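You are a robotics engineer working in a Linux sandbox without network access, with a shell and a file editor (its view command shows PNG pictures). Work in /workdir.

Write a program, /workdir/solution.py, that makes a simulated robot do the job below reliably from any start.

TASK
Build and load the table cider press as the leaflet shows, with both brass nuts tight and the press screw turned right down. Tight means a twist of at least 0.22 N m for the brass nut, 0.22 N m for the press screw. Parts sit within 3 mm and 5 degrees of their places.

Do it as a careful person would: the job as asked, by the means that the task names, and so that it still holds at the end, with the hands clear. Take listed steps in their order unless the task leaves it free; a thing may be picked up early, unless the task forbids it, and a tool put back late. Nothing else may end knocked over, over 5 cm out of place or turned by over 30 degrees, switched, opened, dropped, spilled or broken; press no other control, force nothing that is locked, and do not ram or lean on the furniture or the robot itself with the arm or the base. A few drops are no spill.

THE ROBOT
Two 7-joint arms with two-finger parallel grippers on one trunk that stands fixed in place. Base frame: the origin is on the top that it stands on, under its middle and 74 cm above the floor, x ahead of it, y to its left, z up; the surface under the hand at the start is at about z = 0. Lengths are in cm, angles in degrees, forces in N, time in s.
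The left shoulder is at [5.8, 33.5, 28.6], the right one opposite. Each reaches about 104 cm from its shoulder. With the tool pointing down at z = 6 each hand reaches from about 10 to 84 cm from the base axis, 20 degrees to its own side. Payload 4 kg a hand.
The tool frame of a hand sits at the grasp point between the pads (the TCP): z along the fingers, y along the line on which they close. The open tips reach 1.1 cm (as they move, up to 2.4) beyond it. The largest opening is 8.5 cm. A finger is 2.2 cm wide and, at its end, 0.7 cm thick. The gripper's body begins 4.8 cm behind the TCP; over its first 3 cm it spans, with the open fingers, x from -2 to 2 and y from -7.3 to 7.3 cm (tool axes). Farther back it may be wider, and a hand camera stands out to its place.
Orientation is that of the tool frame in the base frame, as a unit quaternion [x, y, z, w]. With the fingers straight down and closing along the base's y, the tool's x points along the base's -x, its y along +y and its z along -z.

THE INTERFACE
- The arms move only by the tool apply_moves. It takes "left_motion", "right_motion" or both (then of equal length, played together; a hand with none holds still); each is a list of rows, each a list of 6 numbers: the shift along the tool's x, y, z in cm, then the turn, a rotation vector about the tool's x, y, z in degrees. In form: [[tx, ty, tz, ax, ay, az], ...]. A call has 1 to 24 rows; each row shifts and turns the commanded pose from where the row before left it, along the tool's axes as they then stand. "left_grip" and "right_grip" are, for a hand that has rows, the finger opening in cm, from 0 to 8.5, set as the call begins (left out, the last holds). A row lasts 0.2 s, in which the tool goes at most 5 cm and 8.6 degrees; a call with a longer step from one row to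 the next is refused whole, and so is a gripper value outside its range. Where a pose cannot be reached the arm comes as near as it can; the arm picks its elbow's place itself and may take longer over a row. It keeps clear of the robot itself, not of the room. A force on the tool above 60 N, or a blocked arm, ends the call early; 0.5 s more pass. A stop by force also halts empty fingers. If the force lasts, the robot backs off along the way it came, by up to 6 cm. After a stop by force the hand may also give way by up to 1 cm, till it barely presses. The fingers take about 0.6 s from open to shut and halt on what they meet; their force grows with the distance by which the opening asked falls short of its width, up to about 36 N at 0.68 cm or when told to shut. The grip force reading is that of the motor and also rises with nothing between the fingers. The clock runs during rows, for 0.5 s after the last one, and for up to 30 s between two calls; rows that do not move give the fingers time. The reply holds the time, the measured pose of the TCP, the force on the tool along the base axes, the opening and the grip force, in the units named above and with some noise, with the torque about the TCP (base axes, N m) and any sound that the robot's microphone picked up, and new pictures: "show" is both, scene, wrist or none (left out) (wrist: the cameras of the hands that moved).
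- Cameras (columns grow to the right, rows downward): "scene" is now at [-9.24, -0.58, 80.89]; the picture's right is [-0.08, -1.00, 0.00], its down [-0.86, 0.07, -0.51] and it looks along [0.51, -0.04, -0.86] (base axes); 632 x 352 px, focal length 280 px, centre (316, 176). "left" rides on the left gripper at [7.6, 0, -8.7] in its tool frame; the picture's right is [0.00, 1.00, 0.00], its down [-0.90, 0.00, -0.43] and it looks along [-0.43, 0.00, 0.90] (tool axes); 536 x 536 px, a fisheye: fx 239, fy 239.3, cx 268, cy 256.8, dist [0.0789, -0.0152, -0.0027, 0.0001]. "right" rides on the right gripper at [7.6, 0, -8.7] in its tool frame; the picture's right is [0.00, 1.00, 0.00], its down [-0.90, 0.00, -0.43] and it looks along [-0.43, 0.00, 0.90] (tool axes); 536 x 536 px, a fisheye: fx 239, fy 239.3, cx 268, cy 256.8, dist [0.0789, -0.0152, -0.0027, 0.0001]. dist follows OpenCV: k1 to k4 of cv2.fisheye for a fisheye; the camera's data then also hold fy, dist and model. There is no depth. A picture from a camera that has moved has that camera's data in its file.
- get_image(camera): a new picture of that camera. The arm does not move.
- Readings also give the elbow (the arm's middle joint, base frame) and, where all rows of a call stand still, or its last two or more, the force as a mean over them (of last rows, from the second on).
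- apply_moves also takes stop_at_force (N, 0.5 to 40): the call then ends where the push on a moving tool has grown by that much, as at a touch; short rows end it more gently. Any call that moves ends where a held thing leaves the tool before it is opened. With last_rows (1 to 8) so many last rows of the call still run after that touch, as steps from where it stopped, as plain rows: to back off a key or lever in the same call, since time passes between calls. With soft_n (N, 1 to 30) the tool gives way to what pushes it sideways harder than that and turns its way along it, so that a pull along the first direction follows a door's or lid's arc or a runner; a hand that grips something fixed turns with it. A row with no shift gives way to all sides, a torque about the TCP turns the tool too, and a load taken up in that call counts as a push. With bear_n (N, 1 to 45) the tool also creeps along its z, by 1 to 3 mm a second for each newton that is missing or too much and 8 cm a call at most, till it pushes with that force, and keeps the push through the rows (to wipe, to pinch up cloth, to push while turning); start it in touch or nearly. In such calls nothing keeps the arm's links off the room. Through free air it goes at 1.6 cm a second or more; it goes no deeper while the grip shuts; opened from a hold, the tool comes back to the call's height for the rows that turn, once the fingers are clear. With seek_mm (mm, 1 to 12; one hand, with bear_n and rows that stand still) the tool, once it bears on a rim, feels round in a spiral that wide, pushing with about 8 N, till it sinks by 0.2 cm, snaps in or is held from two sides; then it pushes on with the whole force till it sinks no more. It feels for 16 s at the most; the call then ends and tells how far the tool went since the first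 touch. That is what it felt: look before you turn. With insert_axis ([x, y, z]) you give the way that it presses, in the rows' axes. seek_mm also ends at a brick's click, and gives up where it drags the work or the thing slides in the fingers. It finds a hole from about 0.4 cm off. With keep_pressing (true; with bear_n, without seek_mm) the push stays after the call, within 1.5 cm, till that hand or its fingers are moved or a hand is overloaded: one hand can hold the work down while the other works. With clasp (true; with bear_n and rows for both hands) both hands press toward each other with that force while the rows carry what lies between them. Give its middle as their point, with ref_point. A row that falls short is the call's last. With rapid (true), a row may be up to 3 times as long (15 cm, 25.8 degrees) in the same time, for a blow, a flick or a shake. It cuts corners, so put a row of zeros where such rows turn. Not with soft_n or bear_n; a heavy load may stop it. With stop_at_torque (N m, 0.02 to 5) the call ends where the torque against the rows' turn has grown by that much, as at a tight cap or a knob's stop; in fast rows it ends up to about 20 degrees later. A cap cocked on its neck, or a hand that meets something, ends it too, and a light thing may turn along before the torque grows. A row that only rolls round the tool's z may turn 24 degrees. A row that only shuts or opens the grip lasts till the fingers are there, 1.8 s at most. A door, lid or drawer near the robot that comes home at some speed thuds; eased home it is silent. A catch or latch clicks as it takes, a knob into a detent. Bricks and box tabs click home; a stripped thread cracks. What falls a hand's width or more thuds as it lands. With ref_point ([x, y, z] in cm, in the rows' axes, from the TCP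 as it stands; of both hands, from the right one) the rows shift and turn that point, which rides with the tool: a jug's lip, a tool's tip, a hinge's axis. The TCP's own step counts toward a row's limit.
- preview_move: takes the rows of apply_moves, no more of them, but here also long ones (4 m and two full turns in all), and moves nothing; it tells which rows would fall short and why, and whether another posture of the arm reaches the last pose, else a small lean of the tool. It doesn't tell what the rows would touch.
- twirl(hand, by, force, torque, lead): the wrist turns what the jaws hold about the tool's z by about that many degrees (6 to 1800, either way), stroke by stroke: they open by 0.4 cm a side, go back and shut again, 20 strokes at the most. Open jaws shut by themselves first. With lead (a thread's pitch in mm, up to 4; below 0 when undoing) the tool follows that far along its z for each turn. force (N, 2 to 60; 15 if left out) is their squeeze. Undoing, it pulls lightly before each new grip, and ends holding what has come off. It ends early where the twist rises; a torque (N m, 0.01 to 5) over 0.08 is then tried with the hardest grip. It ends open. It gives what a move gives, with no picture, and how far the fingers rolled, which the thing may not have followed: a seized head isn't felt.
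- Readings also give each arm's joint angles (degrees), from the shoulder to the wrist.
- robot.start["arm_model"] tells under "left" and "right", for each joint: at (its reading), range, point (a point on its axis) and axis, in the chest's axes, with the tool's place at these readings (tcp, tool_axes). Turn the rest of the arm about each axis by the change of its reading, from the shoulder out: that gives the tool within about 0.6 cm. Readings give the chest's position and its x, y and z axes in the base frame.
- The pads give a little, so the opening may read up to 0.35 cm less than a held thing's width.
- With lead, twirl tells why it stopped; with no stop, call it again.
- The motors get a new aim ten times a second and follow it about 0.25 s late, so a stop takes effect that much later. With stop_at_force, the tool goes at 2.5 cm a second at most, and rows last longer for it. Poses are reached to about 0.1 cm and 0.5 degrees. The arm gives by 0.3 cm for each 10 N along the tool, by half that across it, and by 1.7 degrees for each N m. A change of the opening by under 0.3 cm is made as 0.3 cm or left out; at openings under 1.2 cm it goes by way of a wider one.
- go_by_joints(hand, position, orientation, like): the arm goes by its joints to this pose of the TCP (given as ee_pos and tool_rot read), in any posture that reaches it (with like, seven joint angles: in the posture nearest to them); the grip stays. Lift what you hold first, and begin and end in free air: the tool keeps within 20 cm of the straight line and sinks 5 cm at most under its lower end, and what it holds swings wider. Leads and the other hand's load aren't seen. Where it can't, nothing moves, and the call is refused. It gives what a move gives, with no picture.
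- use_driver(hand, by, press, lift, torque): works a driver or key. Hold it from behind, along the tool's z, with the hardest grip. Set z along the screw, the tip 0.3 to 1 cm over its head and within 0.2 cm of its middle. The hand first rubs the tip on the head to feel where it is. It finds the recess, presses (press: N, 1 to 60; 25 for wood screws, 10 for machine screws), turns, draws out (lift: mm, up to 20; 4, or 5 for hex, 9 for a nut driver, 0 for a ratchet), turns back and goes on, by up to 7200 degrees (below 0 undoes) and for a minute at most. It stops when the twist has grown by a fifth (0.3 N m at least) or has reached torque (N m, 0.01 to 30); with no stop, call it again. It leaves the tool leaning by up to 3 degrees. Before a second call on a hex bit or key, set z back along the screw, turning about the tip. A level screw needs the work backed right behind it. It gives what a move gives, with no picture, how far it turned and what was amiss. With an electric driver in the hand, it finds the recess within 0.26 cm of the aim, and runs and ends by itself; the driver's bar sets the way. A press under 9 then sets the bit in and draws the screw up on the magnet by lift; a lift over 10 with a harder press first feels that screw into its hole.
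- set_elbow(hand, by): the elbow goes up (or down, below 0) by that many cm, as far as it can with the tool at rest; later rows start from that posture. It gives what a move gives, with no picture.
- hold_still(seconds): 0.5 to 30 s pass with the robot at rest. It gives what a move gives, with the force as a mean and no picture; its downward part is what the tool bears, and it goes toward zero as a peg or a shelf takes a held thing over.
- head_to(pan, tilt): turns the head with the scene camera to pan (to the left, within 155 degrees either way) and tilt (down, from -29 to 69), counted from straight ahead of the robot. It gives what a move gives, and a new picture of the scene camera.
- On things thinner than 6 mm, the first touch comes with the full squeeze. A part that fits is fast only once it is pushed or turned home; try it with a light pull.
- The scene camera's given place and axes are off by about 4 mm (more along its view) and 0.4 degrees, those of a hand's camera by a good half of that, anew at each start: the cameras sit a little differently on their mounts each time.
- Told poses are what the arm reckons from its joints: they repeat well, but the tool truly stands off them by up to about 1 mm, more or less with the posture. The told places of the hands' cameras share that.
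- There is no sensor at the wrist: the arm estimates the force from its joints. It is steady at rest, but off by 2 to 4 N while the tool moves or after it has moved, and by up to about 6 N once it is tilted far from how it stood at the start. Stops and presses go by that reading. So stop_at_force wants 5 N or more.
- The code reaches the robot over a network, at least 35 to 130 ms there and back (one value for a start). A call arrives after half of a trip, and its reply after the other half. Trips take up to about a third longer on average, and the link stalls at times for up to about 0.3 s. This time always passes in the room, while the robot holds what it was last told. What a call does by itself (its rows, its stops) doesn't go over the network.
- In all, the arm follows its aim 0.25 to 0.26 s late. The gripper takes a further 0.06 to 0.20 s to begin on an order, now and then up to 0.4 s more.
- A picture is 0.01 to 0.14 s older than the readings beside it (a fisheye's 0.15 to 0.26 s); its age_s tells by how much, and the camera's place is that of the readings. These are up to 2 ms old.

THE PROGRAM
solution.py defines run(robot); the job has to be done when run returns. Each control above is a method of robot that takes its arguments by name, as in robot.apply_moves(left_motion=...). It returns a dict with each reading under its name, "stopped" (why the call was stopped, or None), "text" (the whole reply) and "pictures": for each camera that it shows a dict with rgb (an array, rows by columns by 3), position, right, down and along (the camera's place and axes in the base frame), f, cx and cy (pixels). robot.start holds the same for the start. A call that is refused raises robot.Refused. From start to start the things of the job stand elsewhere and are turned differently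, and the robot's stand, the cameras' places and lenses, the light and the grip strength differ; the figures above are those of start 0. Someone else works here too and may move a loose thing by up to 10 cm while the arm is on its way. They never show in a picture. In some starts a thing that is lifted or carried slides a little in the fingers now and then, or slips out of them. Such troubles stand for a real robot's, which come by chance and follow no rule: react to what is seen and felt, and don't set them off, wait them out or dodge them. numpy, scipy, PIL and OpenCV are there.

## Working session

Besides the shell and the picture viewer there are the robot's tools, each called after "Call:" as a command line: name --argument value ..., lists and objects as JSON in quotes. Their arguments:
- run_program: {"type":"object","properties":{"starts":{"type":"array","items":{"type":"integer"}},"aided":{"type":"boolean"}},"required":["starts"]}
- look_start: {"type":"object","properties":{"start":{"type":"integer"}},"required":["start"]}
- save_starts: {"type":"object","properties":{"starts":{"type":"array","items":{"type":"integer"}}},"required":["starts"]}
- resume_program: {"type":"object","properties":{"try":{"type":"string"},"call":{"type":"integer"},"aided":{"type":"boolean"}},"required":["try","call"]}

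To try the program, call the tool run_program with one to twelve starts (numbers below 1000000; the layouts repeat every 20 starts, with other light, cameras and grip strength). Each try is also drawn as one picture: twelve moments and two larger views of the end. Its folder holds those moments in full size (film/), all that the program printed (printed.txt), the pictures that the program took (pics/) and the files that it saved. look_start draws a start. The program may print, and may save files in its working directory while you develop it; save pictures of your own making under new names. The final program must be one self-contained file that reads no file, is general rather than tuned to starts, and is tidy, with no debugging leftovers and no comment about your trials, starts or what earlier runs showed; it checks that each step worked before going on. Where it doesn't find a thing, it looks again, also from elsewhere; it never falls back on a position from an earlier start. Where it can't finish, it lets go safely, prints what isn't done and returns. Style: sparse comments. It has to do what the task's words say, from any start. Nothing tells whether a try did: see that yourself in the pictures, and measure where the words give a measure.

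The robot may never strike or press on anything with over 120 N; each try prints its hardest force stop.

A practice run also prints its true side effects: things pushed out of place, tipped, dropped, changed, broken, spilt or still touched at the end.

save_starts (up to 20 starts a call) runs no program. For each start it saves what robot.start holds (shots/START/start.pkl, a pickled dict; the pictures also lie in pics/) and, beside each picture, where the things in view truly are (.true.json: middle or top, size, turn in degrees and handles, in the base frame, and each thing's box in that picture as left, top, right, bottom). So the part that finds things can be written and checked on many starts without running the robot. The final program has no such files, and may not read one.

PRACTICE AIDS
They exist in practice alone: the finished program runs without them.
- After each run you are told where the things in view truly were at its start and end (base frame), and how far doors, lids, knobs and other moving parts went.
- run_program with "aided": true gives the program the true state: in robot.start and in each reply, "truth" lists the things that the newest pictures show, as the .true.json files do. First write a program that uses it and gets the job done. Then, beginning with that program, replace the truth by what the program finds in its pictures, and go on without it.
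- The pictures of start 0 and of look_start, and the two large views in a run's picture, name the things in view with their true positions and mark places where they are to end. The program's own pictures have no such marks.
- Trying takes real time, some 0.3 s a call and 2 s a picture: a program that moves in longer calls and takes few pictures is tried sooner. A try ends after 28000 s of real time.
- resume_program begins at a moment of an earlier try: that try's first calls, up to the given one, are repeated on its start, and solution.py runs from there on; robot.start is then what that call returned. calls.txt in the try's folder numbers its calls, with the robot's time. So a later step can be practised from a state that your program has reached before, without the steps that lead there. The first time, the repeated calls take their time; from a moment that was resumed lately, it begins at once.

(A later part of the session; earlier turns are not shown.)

```bash
cd /workdir && cat src/10_geometry.py src/20_shapes.py src/25_kit.py
```

```text
"""Builds and loads the table cider press. Lengths are in cm, angles in degrees, poses are 4x4 matrices."""
import collections
import functools
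import itertools
import operator

import cv2
import numpy as np
from scipy.spatial.transform import Rotation

UP = np.array([0.0, 0.0, 1.0])
FLAT = 1 - UP
first = operator.itemgetter(0)


class Trouble(Exception):
    """A step did not work out. What stands round the place, if one is given, may have changed."""

    def __init__(self, what, place=None):
        super().__init__(what)
        self.place = place


# ---------------------------------------------------------------- geometry

def length(v):
    return np.sqrt(np.einsum('...i,...i', v, v))


def unit(v):
    v = np.asarray(v, float)
    return v / (length(v)[..., None] + 1e-12)


def wrap(angle, period=360):
    return (angle + period / 2) % period - period / 2


def heading(angle):
    a = np.radians(angle)
    return np.stack([np.cos(a), np.sin(a), 0 * a], -1)


def bearing(v):
    return np.degrees(np.arctan2(v[..., 1], v[..., 0]))


def pose(shift=(0, 0, 0), turn=(0, 0, 0)):
    shift, turn = np.broadcast_arrays(np.asarray(shift, float), np.asarray(turn, float))
    T = np.zeros(shift.shape[:-1] + (4, 4))
    T[..., :3, :3] = Rotation.from_rotvec(np.radians(turn).reshape(-1, 3)).as_matrix().reshape(T[..., :3, :3].shape)
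    T[..., :3, 3] = shift
    T[..., 3, 3] = 1
    return T


def spin(angle):
    return pose(turn=np.multiply.outer(angle, UP))


def pitch(angle):
    return pose(turn=np.multiply.outer(angle, [0, 1, 0]))


def level(place, yaw=0):
    return pose(place) @ spin(yaw)


def down(place, yaw):
    """The tool pointing down, with its camera on the side that yaw gives."""
    return level(place, yaw) @ pose(turn=(180, 0, 0))


def inverse(T):
    return np.linalg.inv(T)


def at(T):
    return T[..., :3, 3]


def axis(T, i):
    return T[..., :3, i]


def turn_of(T):
    R = T[..., :3, :3]
    return np.degrees(Rotation.from_matrix(R.reshape(-1, 3, 3)).as_rotvec()).reshape(R.shape[:-1])


def carry(T, points):
    return points @ np.swapaxes(T[..., :3, :3], -1, -2) + T[..., None, :3, 3]


def moved(T, by):
    T = np.array(np.broadcast_to(T, np.broadcast_shapes(T.shape[:-2], np.shape(by)[:-1]) + (4, 4)))
    T[..., :3, 3] += by
    return T


def raised(T, by):
    return moved(T, np.multiply.outer(by, UP))


def angle_between(a, b):
    return np.degrees(np.arctan2(length(np.cross(a, b)), (a * b).sum(-1)))


def swing(a, b):
    """The shortest turn from direction a to direction b."""
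    return unit(np.cross(a, b)) * angle_between(a, b)[..., None]


def turned(T, turn):
    """T turned about its own origin, by a turn given in the outer frame."""
    out = pose(turn=turn) @ T
    out[..., :3, 3] = at(T)
    return out


def lean(T):
    return angle_between(axis(T, 2), UP)


def between(a, b):
    turn = turn_of(b @ inverse(a))
    share = np.linspace(0, 1, int(max(length(at(b) - at(a)), length(turn) / 2)) + 2)[:, None]
    return moved(turned(a, share * turn), share * (at(b) - at(a)))


def mesh(*ranges):
    return np.array(list(itertools.product(*ranges)), float)


# ---------------------------------------------------------------- shapes

class Block:
    """An upright solid. It shows edges where it has a colour."""

    def __init__(self, long, wide, low, high, colour=None, x=0):
        self.half = np.array([long, wide, high - low]) / 2
        self.middle = np.array([x, 0, (low + high) / 2])
        self.low, self.high, self.colour = low, high, colour
        self.radius, self.bore, self.lobes = 1e3, 0, 0

    def outline(self, gap):
        sides = []
        for i, out in enumerate(heading(np.arange(4) * 90)):
            n = max(2, round(2 * self.half[1 - i % 2] / gap))
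            along = np.outer(np.linspace(-1, 1, n + 2)[1:-1], np.cross(UP, out))
            sides.append(((out + along) * self.half, np.tile(out, (n, 1))))
        return [np.vstack(part) for part in zip(*sides)]

    def edges(self, gap):
        """Rows of a point, the edge's direction and the normals of the two faces that meet there."""
        rim, out = self.outline(gap)
        rows = [stack(rim + way * self.half[2], np.cross(UP, out), out, way) for way in (UP, -UP)]
        return np.vstack(rows + self.uprights(gap)) + stack(self.middle, 0, 0, 0)

    def uprights(self, gap):
        return [stack([x * self.half[0], y * self.half[1], 0] + self.rungs(gap), UP, [x, 0, 0], [0, y, 0])
                for x in (-1, 1) for y in (-1, 1)]

    def rungs(self, gap):
        return np.outer(np.linspace(-1, 1, int(2 * self.half[2] / gap) + 2)[1:-1], UP * self.half[2])

    def patches(self, gap):
        """Rows of a point on a face and the face's normal."""
        rim, out = self.outline(2 * gap)
        inset = 0.45 * (self.half[:2].min() - self.bore)
        rows = [stack(rim - inset * out + way * self.half[2], way) for way in (UP, -UP)]
        rows += [stack(rim + rung, out) for rung in self.rungs(min(2.5, 1.9 * self.half[2]))]
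        return np.vstack(rows) + stack(self.middle, 0)


class Drum(Block):
    def __init__(self, radius, low, high, colour=None, bore=0, lobes=0, x=0):
        super().__init__(2 * radius, 2 * radius, low, high, colour, x)
        self.radius, self.bore, self.lobes = radius, bore, lobes

    def outline(self, gap):
        n = 6 * max(2, round(self.radius / gap))
        angle = (np.arange(n) + 0.5) * 360 / n
        rim = [heading(a) * (self.radius - self.lobes * np.sin(np.radians(3 * a)) ** 2)[:, None]
               for a in (angle, angle + 0.1)]
        return rim[0], unit(np.cross(rim[1] - rim[0], UP))

    def uprights(self, gap):
        return [mark(Drum(self.bore, 0, self.half[2]), gap)] if self.bore else []


def stack(*columns):
    return np.stack(np.broadcast_arrays(*[np.zeros(3) + c for c in columns]), -2)


def mark(hole, gap, T=np.eye(4)):
    """The edge of a hole in a top face."""
    rim, out = hole.outline(gap)
    return stack(carry(T, rim + [hole.middle[0], 0, hole.high]), np.cross(UP, out) @ T[:3, :3].T, UP, UP)


def table_of(solids):
    return np.array([[*s.middle, *s.half, s.radius, s.bore, s.lobes] for s in solids])


def skin(solids):
    return np.vstack([s.outline(0.8)[0] + s.middle + z * UP for s in solids
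                      for z in np.linspace(-s.half[2], s.half[2], int(2 * s.half[2]) + 2)])


class Obstacle:
    """Solids as they are seen and, where that differs, the bulk that they take up."""

    def __init__(self, solids, bulk=None):
        self.seen, self.bulk = table_of(solids), table_of(bulk or solids)


class Shape(Obstacle):
    """A kind of thing that can be found in pictures. It looks alike in so many turns about z (0: in all).
    A grip is a point, the bearing on which the jaws close, the width, how far the tips reach past it and a cost."""

    def __init__(self, name, solids, gap, bulk=None, count=1, turns=0, marks=(), rests=((0, 0, 0),), grips=()):
        super().__init__(solids, bulk)
        self.name, self.gap, self.count, self.turns, self.grips = name, gap, count, turns, grips
        self.rests = pose(turn=rests)
        shown = [s for s in solids if s.colour]
        self.edges = np.vstack([s.edges(gap) for s in shown] + list(marks))
        patches = [s.patches(gap) for s in shown]
        self.patches = np.vstack(patches)
        self.colours = np.repeat([s.colour for s in shown], [len(p) for p in patches])
        self.flanks = np.array([[*(s.middle + rung), s.radius - s.lobes / 2, side] for s in shown if s.radius < 1e3
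                                for rung in s.rungs(gap) for side in (-1, 1)]).reshape(-1, 5)
        self.hull = skin(bulk or solids)
        self.middle = (self.hull.min(0) + self.hull.max(0)) / 2
        self.size = length(self.hull - self.middle).max()

    def seen_from(self, eye):
        """Edge points, their directions and whether they face an eye given in the shape's own frame."""
        point, direction, one, other = np.moveaxis(self.edges, 1, 0)
        ray = unit(eye[..., None, :] - point)
        facing = np.maximum((ray * one).sum(-1), (ray * other).sum(-1)) > 0.05
        middle, radius, side = self.flanks[:, :3], self.flanks[:, 3], self.flanks[:, 4]
        ray = eye[..., None, :] - middle
        away = length(ray[..., :2])
        touch = np.degrees(np.arccos(np.minimum(radius / (away + 1e-9), 1)))
        flank = middle + radius[:, None] * heading(bearing(ray) + side * touch)
        points = np.concatenate([np.broadcast_to(point, facing.shape + (3,)), flank], -2)
        directions = np.vstack([direction, np.tile(UP, (len(middle), 1))])
        return points, directions, np.concatenate([facing, away > radius + 0.25 * abs(ray[..., 2])], -1)


class Thing:
    """A shape at a pose. It moves along with what it is on: another thing or a hand."""

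    def __init__(self, shape, T, flat=False, trust=1, on=None):
        self.shape, self.local, self.flat, self.trust, self.on = shape, T, flat, trust, on

    @property
    def T(self):
        return self.on.T @ self.local if self.on else self.local

    @T.setter
    def T(self, T):
        self.local = inverse(self.on.T) @ T if self.on else T

    def attach(self, on):
        self.on, self.T = on, self.T

    @property
    def middle(self):
        return carry(self.T, self.shape.middle[None])[0]

    @property
    def hull(self):
        return carry(self.T, self.shape.hull)


class Solids:
    """The solids of several things, for distances and lines of sight."""

    def __init__(self, things, bulk=False):
        tables = [thing.shape.bulk if bulk else thing.shape.seen for thing in things]
        table = np.vstack(tables)
        inward = np.repeat(inverse(np.array([thing.T for thing in things])), [len(t) for t in tables], 0)
        self.inward, self.half = moved(inward, -table[:, :3]), table[:, None, 3:6]
        self.radius, self.bore, self.lobes = table[:, 6:].T[..., None]

    def distance(self, points, beyond=12):
        flat = points.reshape(-1, 3)
        middle = (flat.min(0) + flat.max(0)) / 2
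        outside = (abs(carry(self.inward, middle[None])) - self.half).clip(0)
        near = length(outside)[:, 0] < length(flat - middle).max() + beyond
        q = carry(self.inward[near], flat)
        d = abs(q) - self.half[near]
        out = length(q[..., :2])
        drum = self.radius[near, 0] < 1e3
        d[drum, :, 0] = np.maximum(out - self.radius[near], np.where(self.bore[near], self.bore[near] - out, -9))[drum]
        d[drum, :, 1] = -9
        return (length(d.clip(0)) + d.max(-1).clip(max=0)).min(0, initial=beyond).reshape(points.shape[:-1])

    def gaps(self, poses, spheres):
        return self.distance(carry(poses, spheres[:, :3])) - spheres[:, 3]

    def hides(self, points, eye):
        start = carry(self.inward, points)
        way = carry(self.inward, eye[None]) - start + 1e-9
        ends = [(sign * (self.half - 0.02) - start) / way for sign in (-1, 1)]
        a, b, c = [(u[..., :2] * v[..., :2]).sum(-1) for u, v in ((way, way), (start, way), (start, start))]
        outer, inner = [np.sqrt((b * b - a * (c - r * r)).clip(0)) / a
                        for r in (self.radius - self.lobes - 0.02, self.bore + 0.02)]
        enter = np.maximum(np.minimum(*ends).max(-1), -b / a - outer).clip(0)
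        leave = np.minimum(np.maximum(*ends).min(-1), -b / a + outer).clip(max=1)
        hollow = (np.minimum(leave, -b / a + inner) - np.maximum(enter, -b / a - inner)).clip(0)
        return (leave - enter - hollow > 0.002).any(0)


def finger_tip(opening):
    return np.sqrt(5.714 ** 2 - (opening / 2 - 0.492) ** 2) - 3.234


def finger_outlines(opening):
    """Corners of the convex pieces of the gripper that its own camera sees, in the tool frame."""
    y, z = opening / 2, finger_tip(opening)
    pieces = ([(1.15, y, z), (1.15, y + 0.75, z), (1.15, y, z - 3.9), (0.9, y + 1.4, z - 1.7), (0.9, y + 2, z - 3.9)],
              [(2, y + 0.2, z - 3.9), (2, y + 1.6, z - 3.6), (1.4, y + 3.3, z - 4.5), (2, 9, -4.5), (2, 0.5, -7)],
              [(4, 0, -6.5), (2, 0, -6), (2, 9, -6), (4, 9, -9), (4, 0, -9)])
    return [np.vstack([np.multiply(piece, [x, side, 1]) for x in (-1, 1)]) for piece in pieces for side in (-1, 1)]


def hand_spheres(opening, width):
    """Centres and radii of spheres that fill the hand in its tool frame, with the tips as they are on a width."""
    y, z = opening / 2, finger_tip(width)
    half = [(x, y + 0.37, z - back, 0.37) for x in (-0.78, 0, 0.78) for back in (0.37, 1, 1.6)]
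    half += [(x, y + out, z - back, r) for x in (-0.5, 0.5) for out, back, r in ((0.65, 2.5, 0.7), (1.7, 5.3, 2))]
    half += [(0, y + 1.2, z - 3.7, 1.25), (0, y / 2 + 2.6, -4.6, 2.2), (0, 4.1 + 0.28 * y, -6.7, 2.5),
             (0, 1.8, -6.7, 2.5), (5.5, 2, -15.2, 3.7)]
    middle = [(0, 0, z - 5.4, 1.6), (5, 0, -9.5, 2.9), (8.3, 0, -10, 3.2), (0, 0, -11, 4.8)]
    return np.vstack([half, np.multiply(half, [1, -1, 1, 1]), middle, [(0, 0, -back, 5.2) for back in (16, 21, 26, 31)]])


# ---------------------------------------------------------------- the kit

def grips(bearings, height, width, bite, radius=0, cost=0):
    return [(radius * heading(a) + height * UP, a, width, bite, cost) for a in np.array(bearings, float)]


MAT_TOP, STICK_TOP, POST = 1.2, 2.0, 11.0
SLOTS = spin(np.arange(10) * 36) @ pose((6.65, 0, 0))
ROUND = np.arange(0, 180, 15)

POSTS = [Drum(0.77, 1.8, 15.6, 'steel', x=x) for x in (-POST, POST)]
STUDS = [Drum(0.36, 15.6, 20.1, 'steel', x=x) for x in (-POST, POST)]
TRAY = [Drum(9.23, 1.8, 3.92, 'red', bore=8.78), Drum(8.78, 1.8, 2.4), Block(25.6, 17, 0, 1.7, 'wood')]
BASE = Shape('base', TRAY + POSTS + STUDS, 0.7, turns=2,
             bulk=TRAY + POSTS + STUDS + [Drum(5.35, 2.4, 2.95), Block(3, 25, 1.8, 3.5)])
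MAT = Shape('mat', [Block(93.7, 35, 0.95, 1.05, 'teal')], 2, bulk=[Block(93.7, 35, 0, MAT_TOP)], turns=2)
RACK = Shape('rack', [Block(27.1, 2.77, 0, 2.05, 'wood')], 0.8, count=2, turns=2,
             marks=[mark(Block(3.17, 1.05, 0, 2.05, x=5.12 * i), 0.6) for i in range(-2, 3)])
STICK = Obstacle([Block(10, 0.9, MAT_TOP, STICK_TOP)])
HOLDER = Shape('screw holder', [Block(3.38, 3.38, 0, 3.92, 'wood')], 0.4, turns=4, marks=[mark(Drum(0.66, 0, 3.92), 0.4)])

RING = Shape('foot ring', [Drum(7.99, 0, 2.14, 'black', bore=5.69)], 0.7, turns=10,
             marks=[mark(Block(0.95, 3.06, 0, 2.14, x=-0.04), 0.6, T) for T in SLOTS],
             grips=grips(range(18, 360, 36), 1.65, 2.39, 0.55, 6.87))
STAVE = Shape('stave', [Block(0.91, 3, 0.17, 9.83, 'pale')], 0.3, bulk=[Block(0.9, 3, 0, 10)], count=10, turns=2,
              rests=[(0, 0, 0), (0, 90, 0), (90, 0, 0)],
              grips=[(z * UP, a, width, 1, z == 5) for z in (1, 5, 9) for a, width in ((0, 0.92), (90, 3))])
HOOP = Shape('top hoop', [Drum(7.8, 0, 1.97, 'red', bore=6.11)], 0.7, grips=grips(range(0, 360, 15), 1.3, 1.76, 0.65, 6.97))
BAG = Shape('pulp bag', [Drum(5.35, 0.33, 5.1, 'pale'), Drum(0.96, 6, 7.86, 'pale')], 0.6,
            bulk=[Drum(5.5, 0, 6), Drum(1.05, 6, 7.9)], grips=grips(ROUND, 7, 2.09, 0.65))
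PLATE = Shape('pressing plate', [Drum(5.88, 0, 1.4, 'wood'), Drum(2.06, 2, 3.6, 'black')], 0.5,
              bulk=[Drum(5.9, 0, 2), Drum(2.06, 2, 3.9)], grips=grips(ROUND, 3.1, 4.12, 0.7))
BEAM = Shape('beam', [Block(25.34, 3.39, 0, 1.84, 'red')], 0.5, bulk=[Block(25.4, 3.4, 0, 2)], turns=2,
             marks=[mark(Drum(r, 0, 1.84, x=x), 0.2) for r, x in ((0.41, -POST), (0.6, 0), (0.41, POST))],
             grips=[(np.array([x, 0, 1]), 90, 3.4, 0.7, abs(x)) for x in (0, -3, 3)])
WASHER = Shape('washer', [Drum(1.32, 0.1, 0.38, 'steel', bore=0.385)], 0.2, bulk=[Drum(1.3, 0, 0.4, bore=0.45)], count=2,
               grips=grips(ROUND, 0.2, 2.6, 0.55))
NUT = Shape('brass nut', [Drum(1.625, 0.55, 1.74, 'brass', bore=0.44, lobes=0.174), Drum(0.72, 0, 0.55, 'brass', bore=0.44)], 0.2,
            count=2, turns=6, rests=[(0, 0, 0), (90, 0, 0), (180, 0, 0)],
            grips=grips((30, 90, 150), 1, 2.93, 0.65) + grips((0, 60, 120), 1, 3.2, 0.65, cost=2))
SCREW = Shape('press screw', [Drum(2.72, 7.72, 9.24, 'black', lobes=0.29), Drum(1.1, 6.88, 7.72),
                              Drum(0.46, 0, 6.88, 'steel')], 0.3, turns=6, rests=[(0, 0, 0), (76, 0, 0)],
              bulk=[Drum(2.78, 7.7, 9.27), Drum(1.1, 6.9, 7.7), Drum(0.5, 0, 6.9)],
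              grips=grips(ROUND, 8.5, 5.56, 0.8) + grips(ROUND, 5.5, 1, 0.9, cost=3))

FIXTURES = BASE, RACK, HOLDER
PARTS = RING, HOOP, BAG, PLATE, BEAM, STAVE, SCREW, NUT, WASHER

# A step names the part, what takes it and where, how far above that it enters and from how high it may be let go.
Step = collections.namedtuple('Step', 'shape on places turns entry drop')
STEPS = [Step(RING, BASE, [pose(2.4 * UP)], 10, 1.5, 0.8),
         Step(STAVE, RING, SLOTS, 2, 2.2, 0.6),
         Step(HOOP, BASE, [pose(10.8 * UP)], 24, 1.6, 0.2),
         Step(BAG, BASE, [pose(2.95 * UP)], 24, 9.85, 0.2),
         Step(PLATE, BASE, [pose(8.95 * UP)], 24, 3.85, 0.2),
         Step(BEAM, BASE, [pose(15.6 * UP)], 2, 4.5, 0.2),
         Step(WASHER, BASE, pose([(-POST, 0, 17.6), (POST, 0, 17.6)]), 24, 2.5, 1.1),
         Step(NUT, BASE, pose([(-POST, 0, 18.7), (POST, 0, 18.7)]), 24, 1.4, 0.2),
         Step(SCREW, BEAM, [pose(-1.8 * UP)], 24, 3.8, 1.1)]

# The pitch (mm) of a thread, and the height over the base at which its part is home.
THREADS = {NUT: (1.25, 18), SCREW: (1.7, 12.8)}
TORQUE = 0.4


def alike(shape, turns):
    poses = list(spin(np.arange(turns) * 360 / turns))
    return poses + [T @ pose(10 * UP, (180, 0, 0)) for T in poses if shape is STAVE]
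```

```bash
cd /workdir && cat src/30_vision.py
```

```text
# ---------------------------------------------------------------- pictures

TONES = {  # ranges of log(red / green), log(green / blue) and log(brightness)
    'red': [(0.5, 3), (-0.3, 0.6), (3, 6)],
    'black': [(-0.15, 0.25), (-0.15, 0.25), (0, 4.5)],
    'wood': [(0.17, 0.6), (0.28, 0.8), (4, 5.4)],
    'pale': [(0, 0.31), (0.19, 0.6), (4.7, 6)],
    'teal': [(-0.3, -0.04), (-0.15, 0.2), (4.3, 5.5)],
    'brass': [(-0.02, 0.65), (0.65, 2), (3.3, 6)],
    'steel': [(-0.02, 0.28), (-0.1, 0.33), (3, 6)],
    'white': [(-0.03, 0.15), (-0.1, 0.15), (5, 6)],
}


def likeness(rgb, colour):
    r, g, b = np.moveaxis(np.log(rgb.clip(0) + 10), -1, 0)
    miss, glare = 0, (rgb[..., 1] - 235).clip(0) / 30
    for tone, (low, high), slack in zip((r - g, g - b, (r + g + b) / 3), TONES[colour], (0.035, 0.05 + glare, 0.2)):
        miss = miss + ((tone - tone.clip(low, high)) / slack) ** 2
    return np.exp(-miss / 2)


def edge_field(rgb, faint):
    """Edge strength from 0 to 1 as a complex number whose angle is twice that of the gradient."""
    light = cv2.blur(rgb.mean(-1), (5, 5)) + 40
    slope = (cv2.Scharr(rgb, -1, 1, 0) + 1j * cv2.Scharr(rgb, -1, 0, 1)) / (32 * light[..., None])
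    return ((slope ** 2).sum(-1) / ((abs(slope) ** 2).sum(-1) + faint ** 2)).astype(np.complex64)


def sample(image, uv, how=cv2.INTER_LINEAR):
    flat = np.nan_to_num(uv).reshape(-1, 2).astype(np.float32)
    grid = np.resize(flat, (len(flat) // 512 + 1, 512, 2))
    return cv2.remap(image, grid, None, how).reshape(-1, *image.shape[2:])[:len(flat)].reshape(
        uv.shape[:-1] + image.shape[2:])


class View:
    """A picture. For a hand's camera, mount is that hand's correction of the camera's place, shared by its views."""

    def __init__(self, picture, mount=None, tool=None, opening=0):
        u, _, v = np.linalg.svd(np.column_stack([picture[k] for k in ('right', 'down', 'along')]))
        self.told = pose(picture['position'], Rotation.from_matrix(u @ v).as_rotvec(degrees=True))
        self.mount = np.zeros(6) if mount is None else mount
        self.focal = picture['f'] + 1j * picture.get('fy', picture['f'])
        self.centre, self.bulge = picture['cx'] + 1j * picture['cy'], picture.get('dist')
        self.rgb = cv2.GaussianBlur(np.asarray(picture['rgb'], np.float32), (0, 0), 0.6)
        self.field = edge_field(cv2.GaussianBlur(self.rgb, (0, 0), 0.7), 0.03).view(np.float32).reshape(
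            *self.rgb.shape[:2], 2)
        clear = np.ones(self.rgb.shape[:2], np.uint8)
        if tool is not None:
            clear = cv2.circle(0 * clear, (round(picture['cx']), round(picture['cy'])), round(1.14 * picture['f']), 1, -1)
            for corners in finger_outlines(opening):
                cv2.fillConvexPoly(clear, cv2.convexHull(self.project(carry(tool, corners)).astype(np.int32)), 0)
        self.clear = cv2.erode(clear, np.ones((7, 7), np.uint8), borderValue=0)
        self.strange = np.ones_like(clear)

    @property
    def frame(self):
        return self.told @ pose(self.mount[:3], self.mount[3:])

    def project(self, points):
        frame = self.frame
        x, y, z = np.moveaxis((points - at(frame)) @ frame[:3, :3], -1, 0)
        scale = 1 / np.maximum(z, 1e-3)
        if self.bulge is not None:
            out = np.hypot(x, y) + 1e-9
            angle = np.arctan2(out, z)
            scale = angle * np.polyval([*self.bulge[::-1], 1], angle * angle) / out
        return np.stack([x * scale * self.focal.real + self.centre.real,
                         y * scale * self.focal.imag + self.centre.imag], -1)

    def shows(self, uv):
        return sample(self.clear, uv, cv2.INTER_NEAREST) > 0

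    def trace(self, shape, T):
        """Edge points of a shape at one pose or many, their pixels, their normals there, and which are in view."""
        points, directions, facing = shape.seen_from(carry(inverse(T), at(self.frame)[None])[..., 0, :])
        uv = self.project(carry(T, points))
        along = self.project(carry(T, points + 0.02 * directions)) - uv
        return points, uv, unit(along[..., ::-1] * [1, -1]), facing & self.shows(uv)

    def open_edges(self, thing, solids):
        points, uv, normals, seen = self.trace(thing.shape, thing.T)
        seen[seen] = ~solids.hides(carry(thing.T, points[seen]), at(self.frame))
        return points[seen], uv[seen], normals[seen], seen

    def explain(self, things):
        """Strikes out the edges that known things account for."""
        solids = Solids(things)
        self.strange[:] = 1
        for thing in things:
            if isinstance(thing.shape, Shape):
                points, uv, normals, _ = self.open_edges(thing, solids)
                half = 0.5 * thing.shape.gap * self.focal.real / length(carry(thing.T, points) - at(self.frame))
                along = normals[:, ::-1] * [1, -1] * half[:, None]
                cv2.polylines(self.strange, np.int32(np.stack([uv - along, uv + along], 1).round()), False, 0, 2)

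    def stain(self, colour, things):
        """Where the picture has a colour; little of it counts on known things that have it too."""
        tint = likeness(self.rgb, colour).astype(np.float32)
        cover = np.ones_like(tint)
        for thing in things:
            if isinstance(thing.shape, Shape) and colour in thing.shape.colours:
                corners = carry(thing.T, thing.shape.patches[thing.shape.colours == colour, 0])
                outline = cv2.convexHull(self.project(corners).clip(-5000, 5000).astype(np.int32))
                cv2.fillConvexPoly(cover, outline, 0.2)
        return tint * cv2.erode(cover, np.ones((5, 5)))

    def merit(self, shape, T, opened):
        _, uv, normals, seen = self.trace(shape, T)
        field = sample(self.field, uv).view(np.complex64)[..., 0]
        return ((field * (normals @ [1, -1j]) ** 2).real * (seen & opened)).sum(-1)

    def tints(self, thing, solids):
        """How well the thing's open upper faces have their colours."""
        points, normals = carry(thing.T, thing.shape.patches[:, 0]), thing.shape.patches[:, 1] @ thing.T[:3, :3].T
        uv, eye = self.project(points), at(self.frame)
        facing = ((unit(eye - points) * normals).sum(-1) > 0.3) & (normals[:, 2] > 0.5)
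        seen = facing & self.shows(uv) & ~solids.hides(points, eye)
        rgb, colours = sample(self.rgb, uv[seen]), thing.shape.colours[seen]
        return [likeness(rgb[colours == colour], colour) for colour in set(colours)]

    def nearest_edges(self, uv, normals, reach):
        """Offset in pixels along each normal to the best edge within reach, and that edge's strength from 0 to 1."""
        steps = np.arange(-reach - 1.5, reach + 1.6, 0.5)
        line = uv[:, None] + steps[:, None] * normals[:, None]
        sides = [sample(self.rgb, line + k * normals[:, None, ::-1] * [1, -1], cv2.INTER_CUBIC) for k in (-1, 0, 1)]
        profile = sum(sides) / 3
        slope = length(profile[:, 2:] - profile[:, :-2])
        askew = length(sides[2] - sides[0])[:, 2:-2] / 2
        peak = (slope[:, 1:-1] >= slope[:, 2:]) & (slope[:, 1:-1] > slope[:, :-2]) & (slope[:, 1:-1] > 1.5 * askew)
        merit = peak * np.sqrt(slope[:, 1:-1]) * np.exp(-0.5 * (steps[2:-2] / reach) ** 2)
        i, j = np.arange(len(uv)), merit.argmax(1)
        a, b, c = slope[i, j], slope[i, j + 1], slope[i, j + 2]
        contrast = (b / (profile[i, j + 2].mean(-1) + 40)) ** 2 * peak[i, j]
        return steps[j + 2] + (0.25 * (a - c) / np.minimum(a - 2 * b + c, -1e-6)).clip(-0.5, 0.5), \
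            contrast / (contrast + 0.045 ** 2)


def about(T, pivot, x):
    """A pose changed by shifts and turns in a pivot's frame."""
    return pivot @ pose(x[..., :3], x[..., 3:]) @ inverse(pivot) @ T


def climb(merit, T, pivot, spread, tries):
    """The best pose by some merit, among random shifts and turns within a spread that narrows."""
    random, best = np.random.default_rng(1), np.zeros((1, 6))
    for share, count in ((1, tries), (0.3, tries // 2), (0.1, tries // 4)):
        x = np.vstack([best, best[np.arange(count) % len(best)] + random.uniform(-share, share, (count, 6)) * spread])
        best = x[np.argsort(-merit(about(T, pivot, x)))[:8]]
    return about(T, pivot, best[0])


def search(thing, views, others, spread, pivot=None, tries=1000):
    """Moves the thing to where its edges lie best."""
    solids = Solids(others + [thing])
    opened = {view: view.open_edges(thing, solids)[3] for view in views}
    thing.T = climb(lambda T: sum(view.merit(thing.shape, T, opened[view]) for view in views),
                    thing.T, pose(thing.middle) if pivot is None else pivot, spread, tries)


def fit(thing, views, others, spread, pivot=None, reaches=(3, 2, 1.5, 1), calibrate=False):
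    """Draws the thing's edges onto those in the pictures; spread tells how far it may be from where it is now.
    With calibrate, the mount of the views is corrected too."""
    pivot = pose(thing.middle) if pivot is None else pivot
    start, x = thing.T, np.r_[np.zeros(6), views[0].mount]
    stiffness = 1 / np.r_[np.maximum(spread, 1e-4), [0.25 if calibrate else 1e-4] * 6] ** 2
    for reach in reaches:
        solids = Solids(others + [thing])
        slopes, offsets, weights = [], [], []
        for view in views:
            points, uv, normals, _ = view.open_edges(thing, solids)
            points = carry(thing.T, points)
            offset, strength = view.nearest_edges(uv, normals, reach)
            pull = np.stack([((view.project(points + 0.01 * e) - uv) * normals).sum(-1) for e in np.eye(3)], -1) / 0.01
            slopes.append(np.hstack([sign * slope @ T[:3, :3] for sign, T in ((1, pivot), (-1, view.frame))
                                     for slope in (pull, np.radians(np.cross(points - at(T), pull)))]))
            offsets.append(offset)
            weights.append(strength)
        J, offset, strength = np.vstack(slopes), np.concatenate(offsets), np.concatenate(weights)
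        known = x * np.repeat([1, calibrate], 6)
        step = np.zeros(12)
        for tolerance in (1.5, 0.7, 0.4, 0.3):
            weight = strength / (1 + ((offset - J @ step) / (tolerance * reach)) ** 2) ** 2
            step = np.linalg.solve(J.T * weight @ J + np.diag(stiffness), J.T * weight @ offset - stiffness * known)
        x += step
        thing.T = about(start, pivot, x[:6])
        if calibrate:
            views[0].mount[:] = x[6:]


def proof(thing, views, others, new=False):
    """How well the pictures bear out the thing, from 0 to 1, or None if they show too little of it.
    Edges of all directions have to be there, and for a new thing known edges count for less."""
    solids = Solids(others + [thing])
    scores, counts, tints = [], [], [[0.5]]
    for view in views:
        _, uv, normals, _ = view.open_edges(thing, solids)
        offset, strength = view.nearest_edges(uv, normals, 1.5)
        one, other = [sample(view.rgb, uv + (offset[:, None] + side) * normals) for side in (-2.5, 2.5)]
        step = (length(one - other) / ((one + other).mean(-1) / 2 + 40)) ** 2
        found = np.sqrt(strength) * step / (step + 0.1 ** 2) * np.exp(-(offset / 1.2) ** 4)
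        if new:
            found *= 0.4 + 0.6 * sample(view.strange, uv + offset[:, None] * normals, cv2.INTER_NEAREST)
        weights = (normals @ heading(np.arange(0, 180, 15))[:, :2].T) ** 6
        mean = found.sum() / (len(found) + 1)
        scores.append(np.sqrt(mean * ((found @ weights + 2 * mean) / (weights.sum(0) + 2)).min()))
        counts.append(len(found))
        tints += view.tints(thing, solids)
    if sum(counts) < 0.09 * len(thing.shape.edges) * (len(views) if new else 1):
        return None
    return np.average(scores, weights=counts) * np.interp(np.concatenate(tints).mean(), [0, 0.5], [0.3, 1])


def best_views(views, place, count=5):
    shown = [view for view in views if view.shows(view.project(place[None]))[0]]
    return sorted(shown, key=lambda view: length((at(view.frame) - place) * [1.5, 1.5, 1]))[:count]


class Map:
    """The pictures laid over one another on a level plane, where things at that height come out sharp."""

    def __init__(self, views, height, scale, colours, region):
        self.corner, self.scale = np.r_[region[0] - region[1], height], scale
        count = int(2 * region[1] * scale)
        coarse = (np.arange(count // 4) * 4 + 1.5) / scale
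        points = self.corner + np.stack(np.broadcast_arrays(coarse, coarse[:, None], 0), -1)
        size = (count // 4 * 4,) * 2
        self.field, self.tints, total = 0, dict.fromkeys(colours, 0), 1e-3
        for view in views:
            ray = points - at(view.frame)
            uv = view.project(points).astype(np.float32)
            weight = view.shows(uv) * (30 / length(ray)) ** 2 * unit(ray)[..., 2].clip(max=0) ** 4
            weight = cv2.resize(cv2.erode(weight.astype(np.float32), np.ones((3, 3))), size)
            soft = cv2.GaussianBlur(view.rgb, (0, 0), max(0.1, view.focal.real / abs(ray[0, 0, 2]) / scale / 2.5))
            rgb, strange = [cv2.remap(image, cv2.resize(uv, size), None, cv2.INTER_LINEAR) for image in (soft, view.strange)]
            self.field = self.field + weight * strange * edge_field(rgb, 0.04)
            for colour in colours:
                self.tints[colour] = self.tints[colour] + weight * likeness(rgb, colour)
            total = total + weight
        total += 0.03
        self.field = self.field / total
        self.tints = {colour: (tint / total).astype(np.float32) for colour, tint in self.tints.items()}

    def place(self, pixels):
        return self.corner + np.insert(np.asarray(pixels, float), 2, 0, -1) / self.scale

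    def spread(self, image, points, weights):
        """The weighted sum of the image at these offsets from each pixel."""
        cells = np.round(points[:, :2] * self.scale).astype(int)
        edge = abs(cells).max()
        kernel = np.zeros((2 * edge + 1,) * 2, np.float32)
        np.add.at(kernel, (cells[:, 1] + edge, cells[:, 0] + edge), weights)
        return cv2.filter2D(image, -1, kernel, borderType=cv2.BORDER_CONSTANT)


def likely_poses(shape, rest, floor, views, region):
    """Poses of a shape that rests in a given way on a floor, by matching its look from above."""
    hull = carry(rest, shape.hull)
    rest = moved(rest, [*-(hull.min(0) + hull.max(0))[:2] / 2, floor - hull[:, 2].min()])
    alone, eye = Solids([Thing(shape, rest)]), 500 * UP
    points, directions, seen = shape.seen_from(carry(inverse(rest), eye[None])[0])
    points, directions = carry(rest, points), directions @ rest[:3, :3].T
    seen &= ~alone.hides(points, eye) & (abs(directions[:, 2]) < 0.7)
    height = np.median(points[seen, 2])
    seen &= abs(points[:, 2] - height) < 2.5
    points, normals = points[seen], unit(directions[seen, :2]) @ [-1j, 1]
    patches = carry(rest, shape.patches[:, 0])
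    up = (shape.patches[:, 1] @ rest[2, :3] > 0.5) & ~alone.hides(patches, eye) & (abs(patches[:, 2] - height) < 3.5)
    patches, colours = patches[up], shape.colours[up]
    size = length(points[:, :2]).max()
    scale = np.clip(20 / size, 1, 5)
    plan = Map(views, height, scale, set(colours), region)
    field = cv2.GaussianBlur(np.stack([plan.field.real, plan.field.imag], -1), (0, 0), 0.7)
    period = 360 / shape.turns if shape.turns else 1
    if lean(rest) > 1:
        period = 180 if shape is STAVE else 360
    yaws = np.linspace(0, period, int(np.radians(period) * size * scale / 2) + 1, endpoint=False)
    scores = []
    for yaw in yaws:
        wanted = (normals * np.exp(1j * np.radians(yaw))) ** 2 / len(normals)
        outline = carry(spin(yaw), points)
        edges = plan.spread(field[..., 0], outline, wanted.real) + plan.spread(field[..., 1], outline, wanted.imag)
        tint = sum(plan.spread(plan.tints[c], carry(spin(yaw), patches[colours == c]), 1 / (colours == c).sum())
                   for c in plan.tints) / len(plan.tints)
        scores.append(edges * (0.4 + tint))
    best, which = np.max(scores, 0), np.argmax(scores, 0)
    peaks = np.argwhere((best == cv2.dilate(best, np.ones((7, 7)))) & (best > 0.1))
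    peaks = peaks[np.argsort(-best[tuple(peaks.T)])[:60]]
    return [level(plan.place(p[::-1]) * FLAT, yaws[which[tuple(p)]]) @ rest for p in peaks]


def stray_poses(shape, views, things, region):
    """Poses in which a shape, however it lies, covers patches of its colours that known things leave unexplained."""
    stains = {(view, colour): view.stain(colour, things) for view in views for colour in set(shape.colours)}
    solids, main = Solids(things, bulk=True), shape.colours[0]
    cores = {colour: (shape.patches[:, 0] - 0.15 * shape.patches[:, 1])[shape.colours == colour] for colour in set(shape.colours)}
    cores = {colour: points[::len(points) // 40 + 1] for colour, points in cores.items()}

    def cover(points, colour, views):
        found, total = 0, 0.3
        for view in views:
            uv = view.project(points)
            weight = view.shows(uv) * (30 / length(points - at(view.frame))) ** 2
            found, total = found + weight * sample(stains[view, colour], uv), total + weight
        return found / total

    def merit(T, views):
        inside = (solids.distance(carry(T, cores[main][::2])) < -0.1).mean(-1)
        return sum(cover(carry(T, points), colour, views).mean(-1) * (1 + (colour == main))
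                   for colour, points in cores.items()) - 2 * inside

    steps = np.arange(-region[1], region[1])
    cells = np.stack(np.meshgrid(region[0][0] + steps, region[0][1] + steps, np.arange(0.5, 12), indexing='ij'), -1)
    volume = cover(cells, main, views).astype(np.float32)
    volume = cv2.blur(volume, (2, 2)) - cv2.blur(volume, (13, 13))
    for _ in range(6):
        seed = cells[np.unravel_index(volume.argmax(), volume.shape)]
        volume[length(cells - seed) < shape.size + 2] = -1
        near, T = best_views(views, seed), pose(seed - cores[main].mean(0))
        for spread in ([shape.size / 3] * 3 + [180] * 3, [0.7] * 3 + [20] * 3):
            T = climb(lambda T: merit(T, near), T, pose(carry(T, cores[main]).mean(0)), spread, 1000)
        yield T
```

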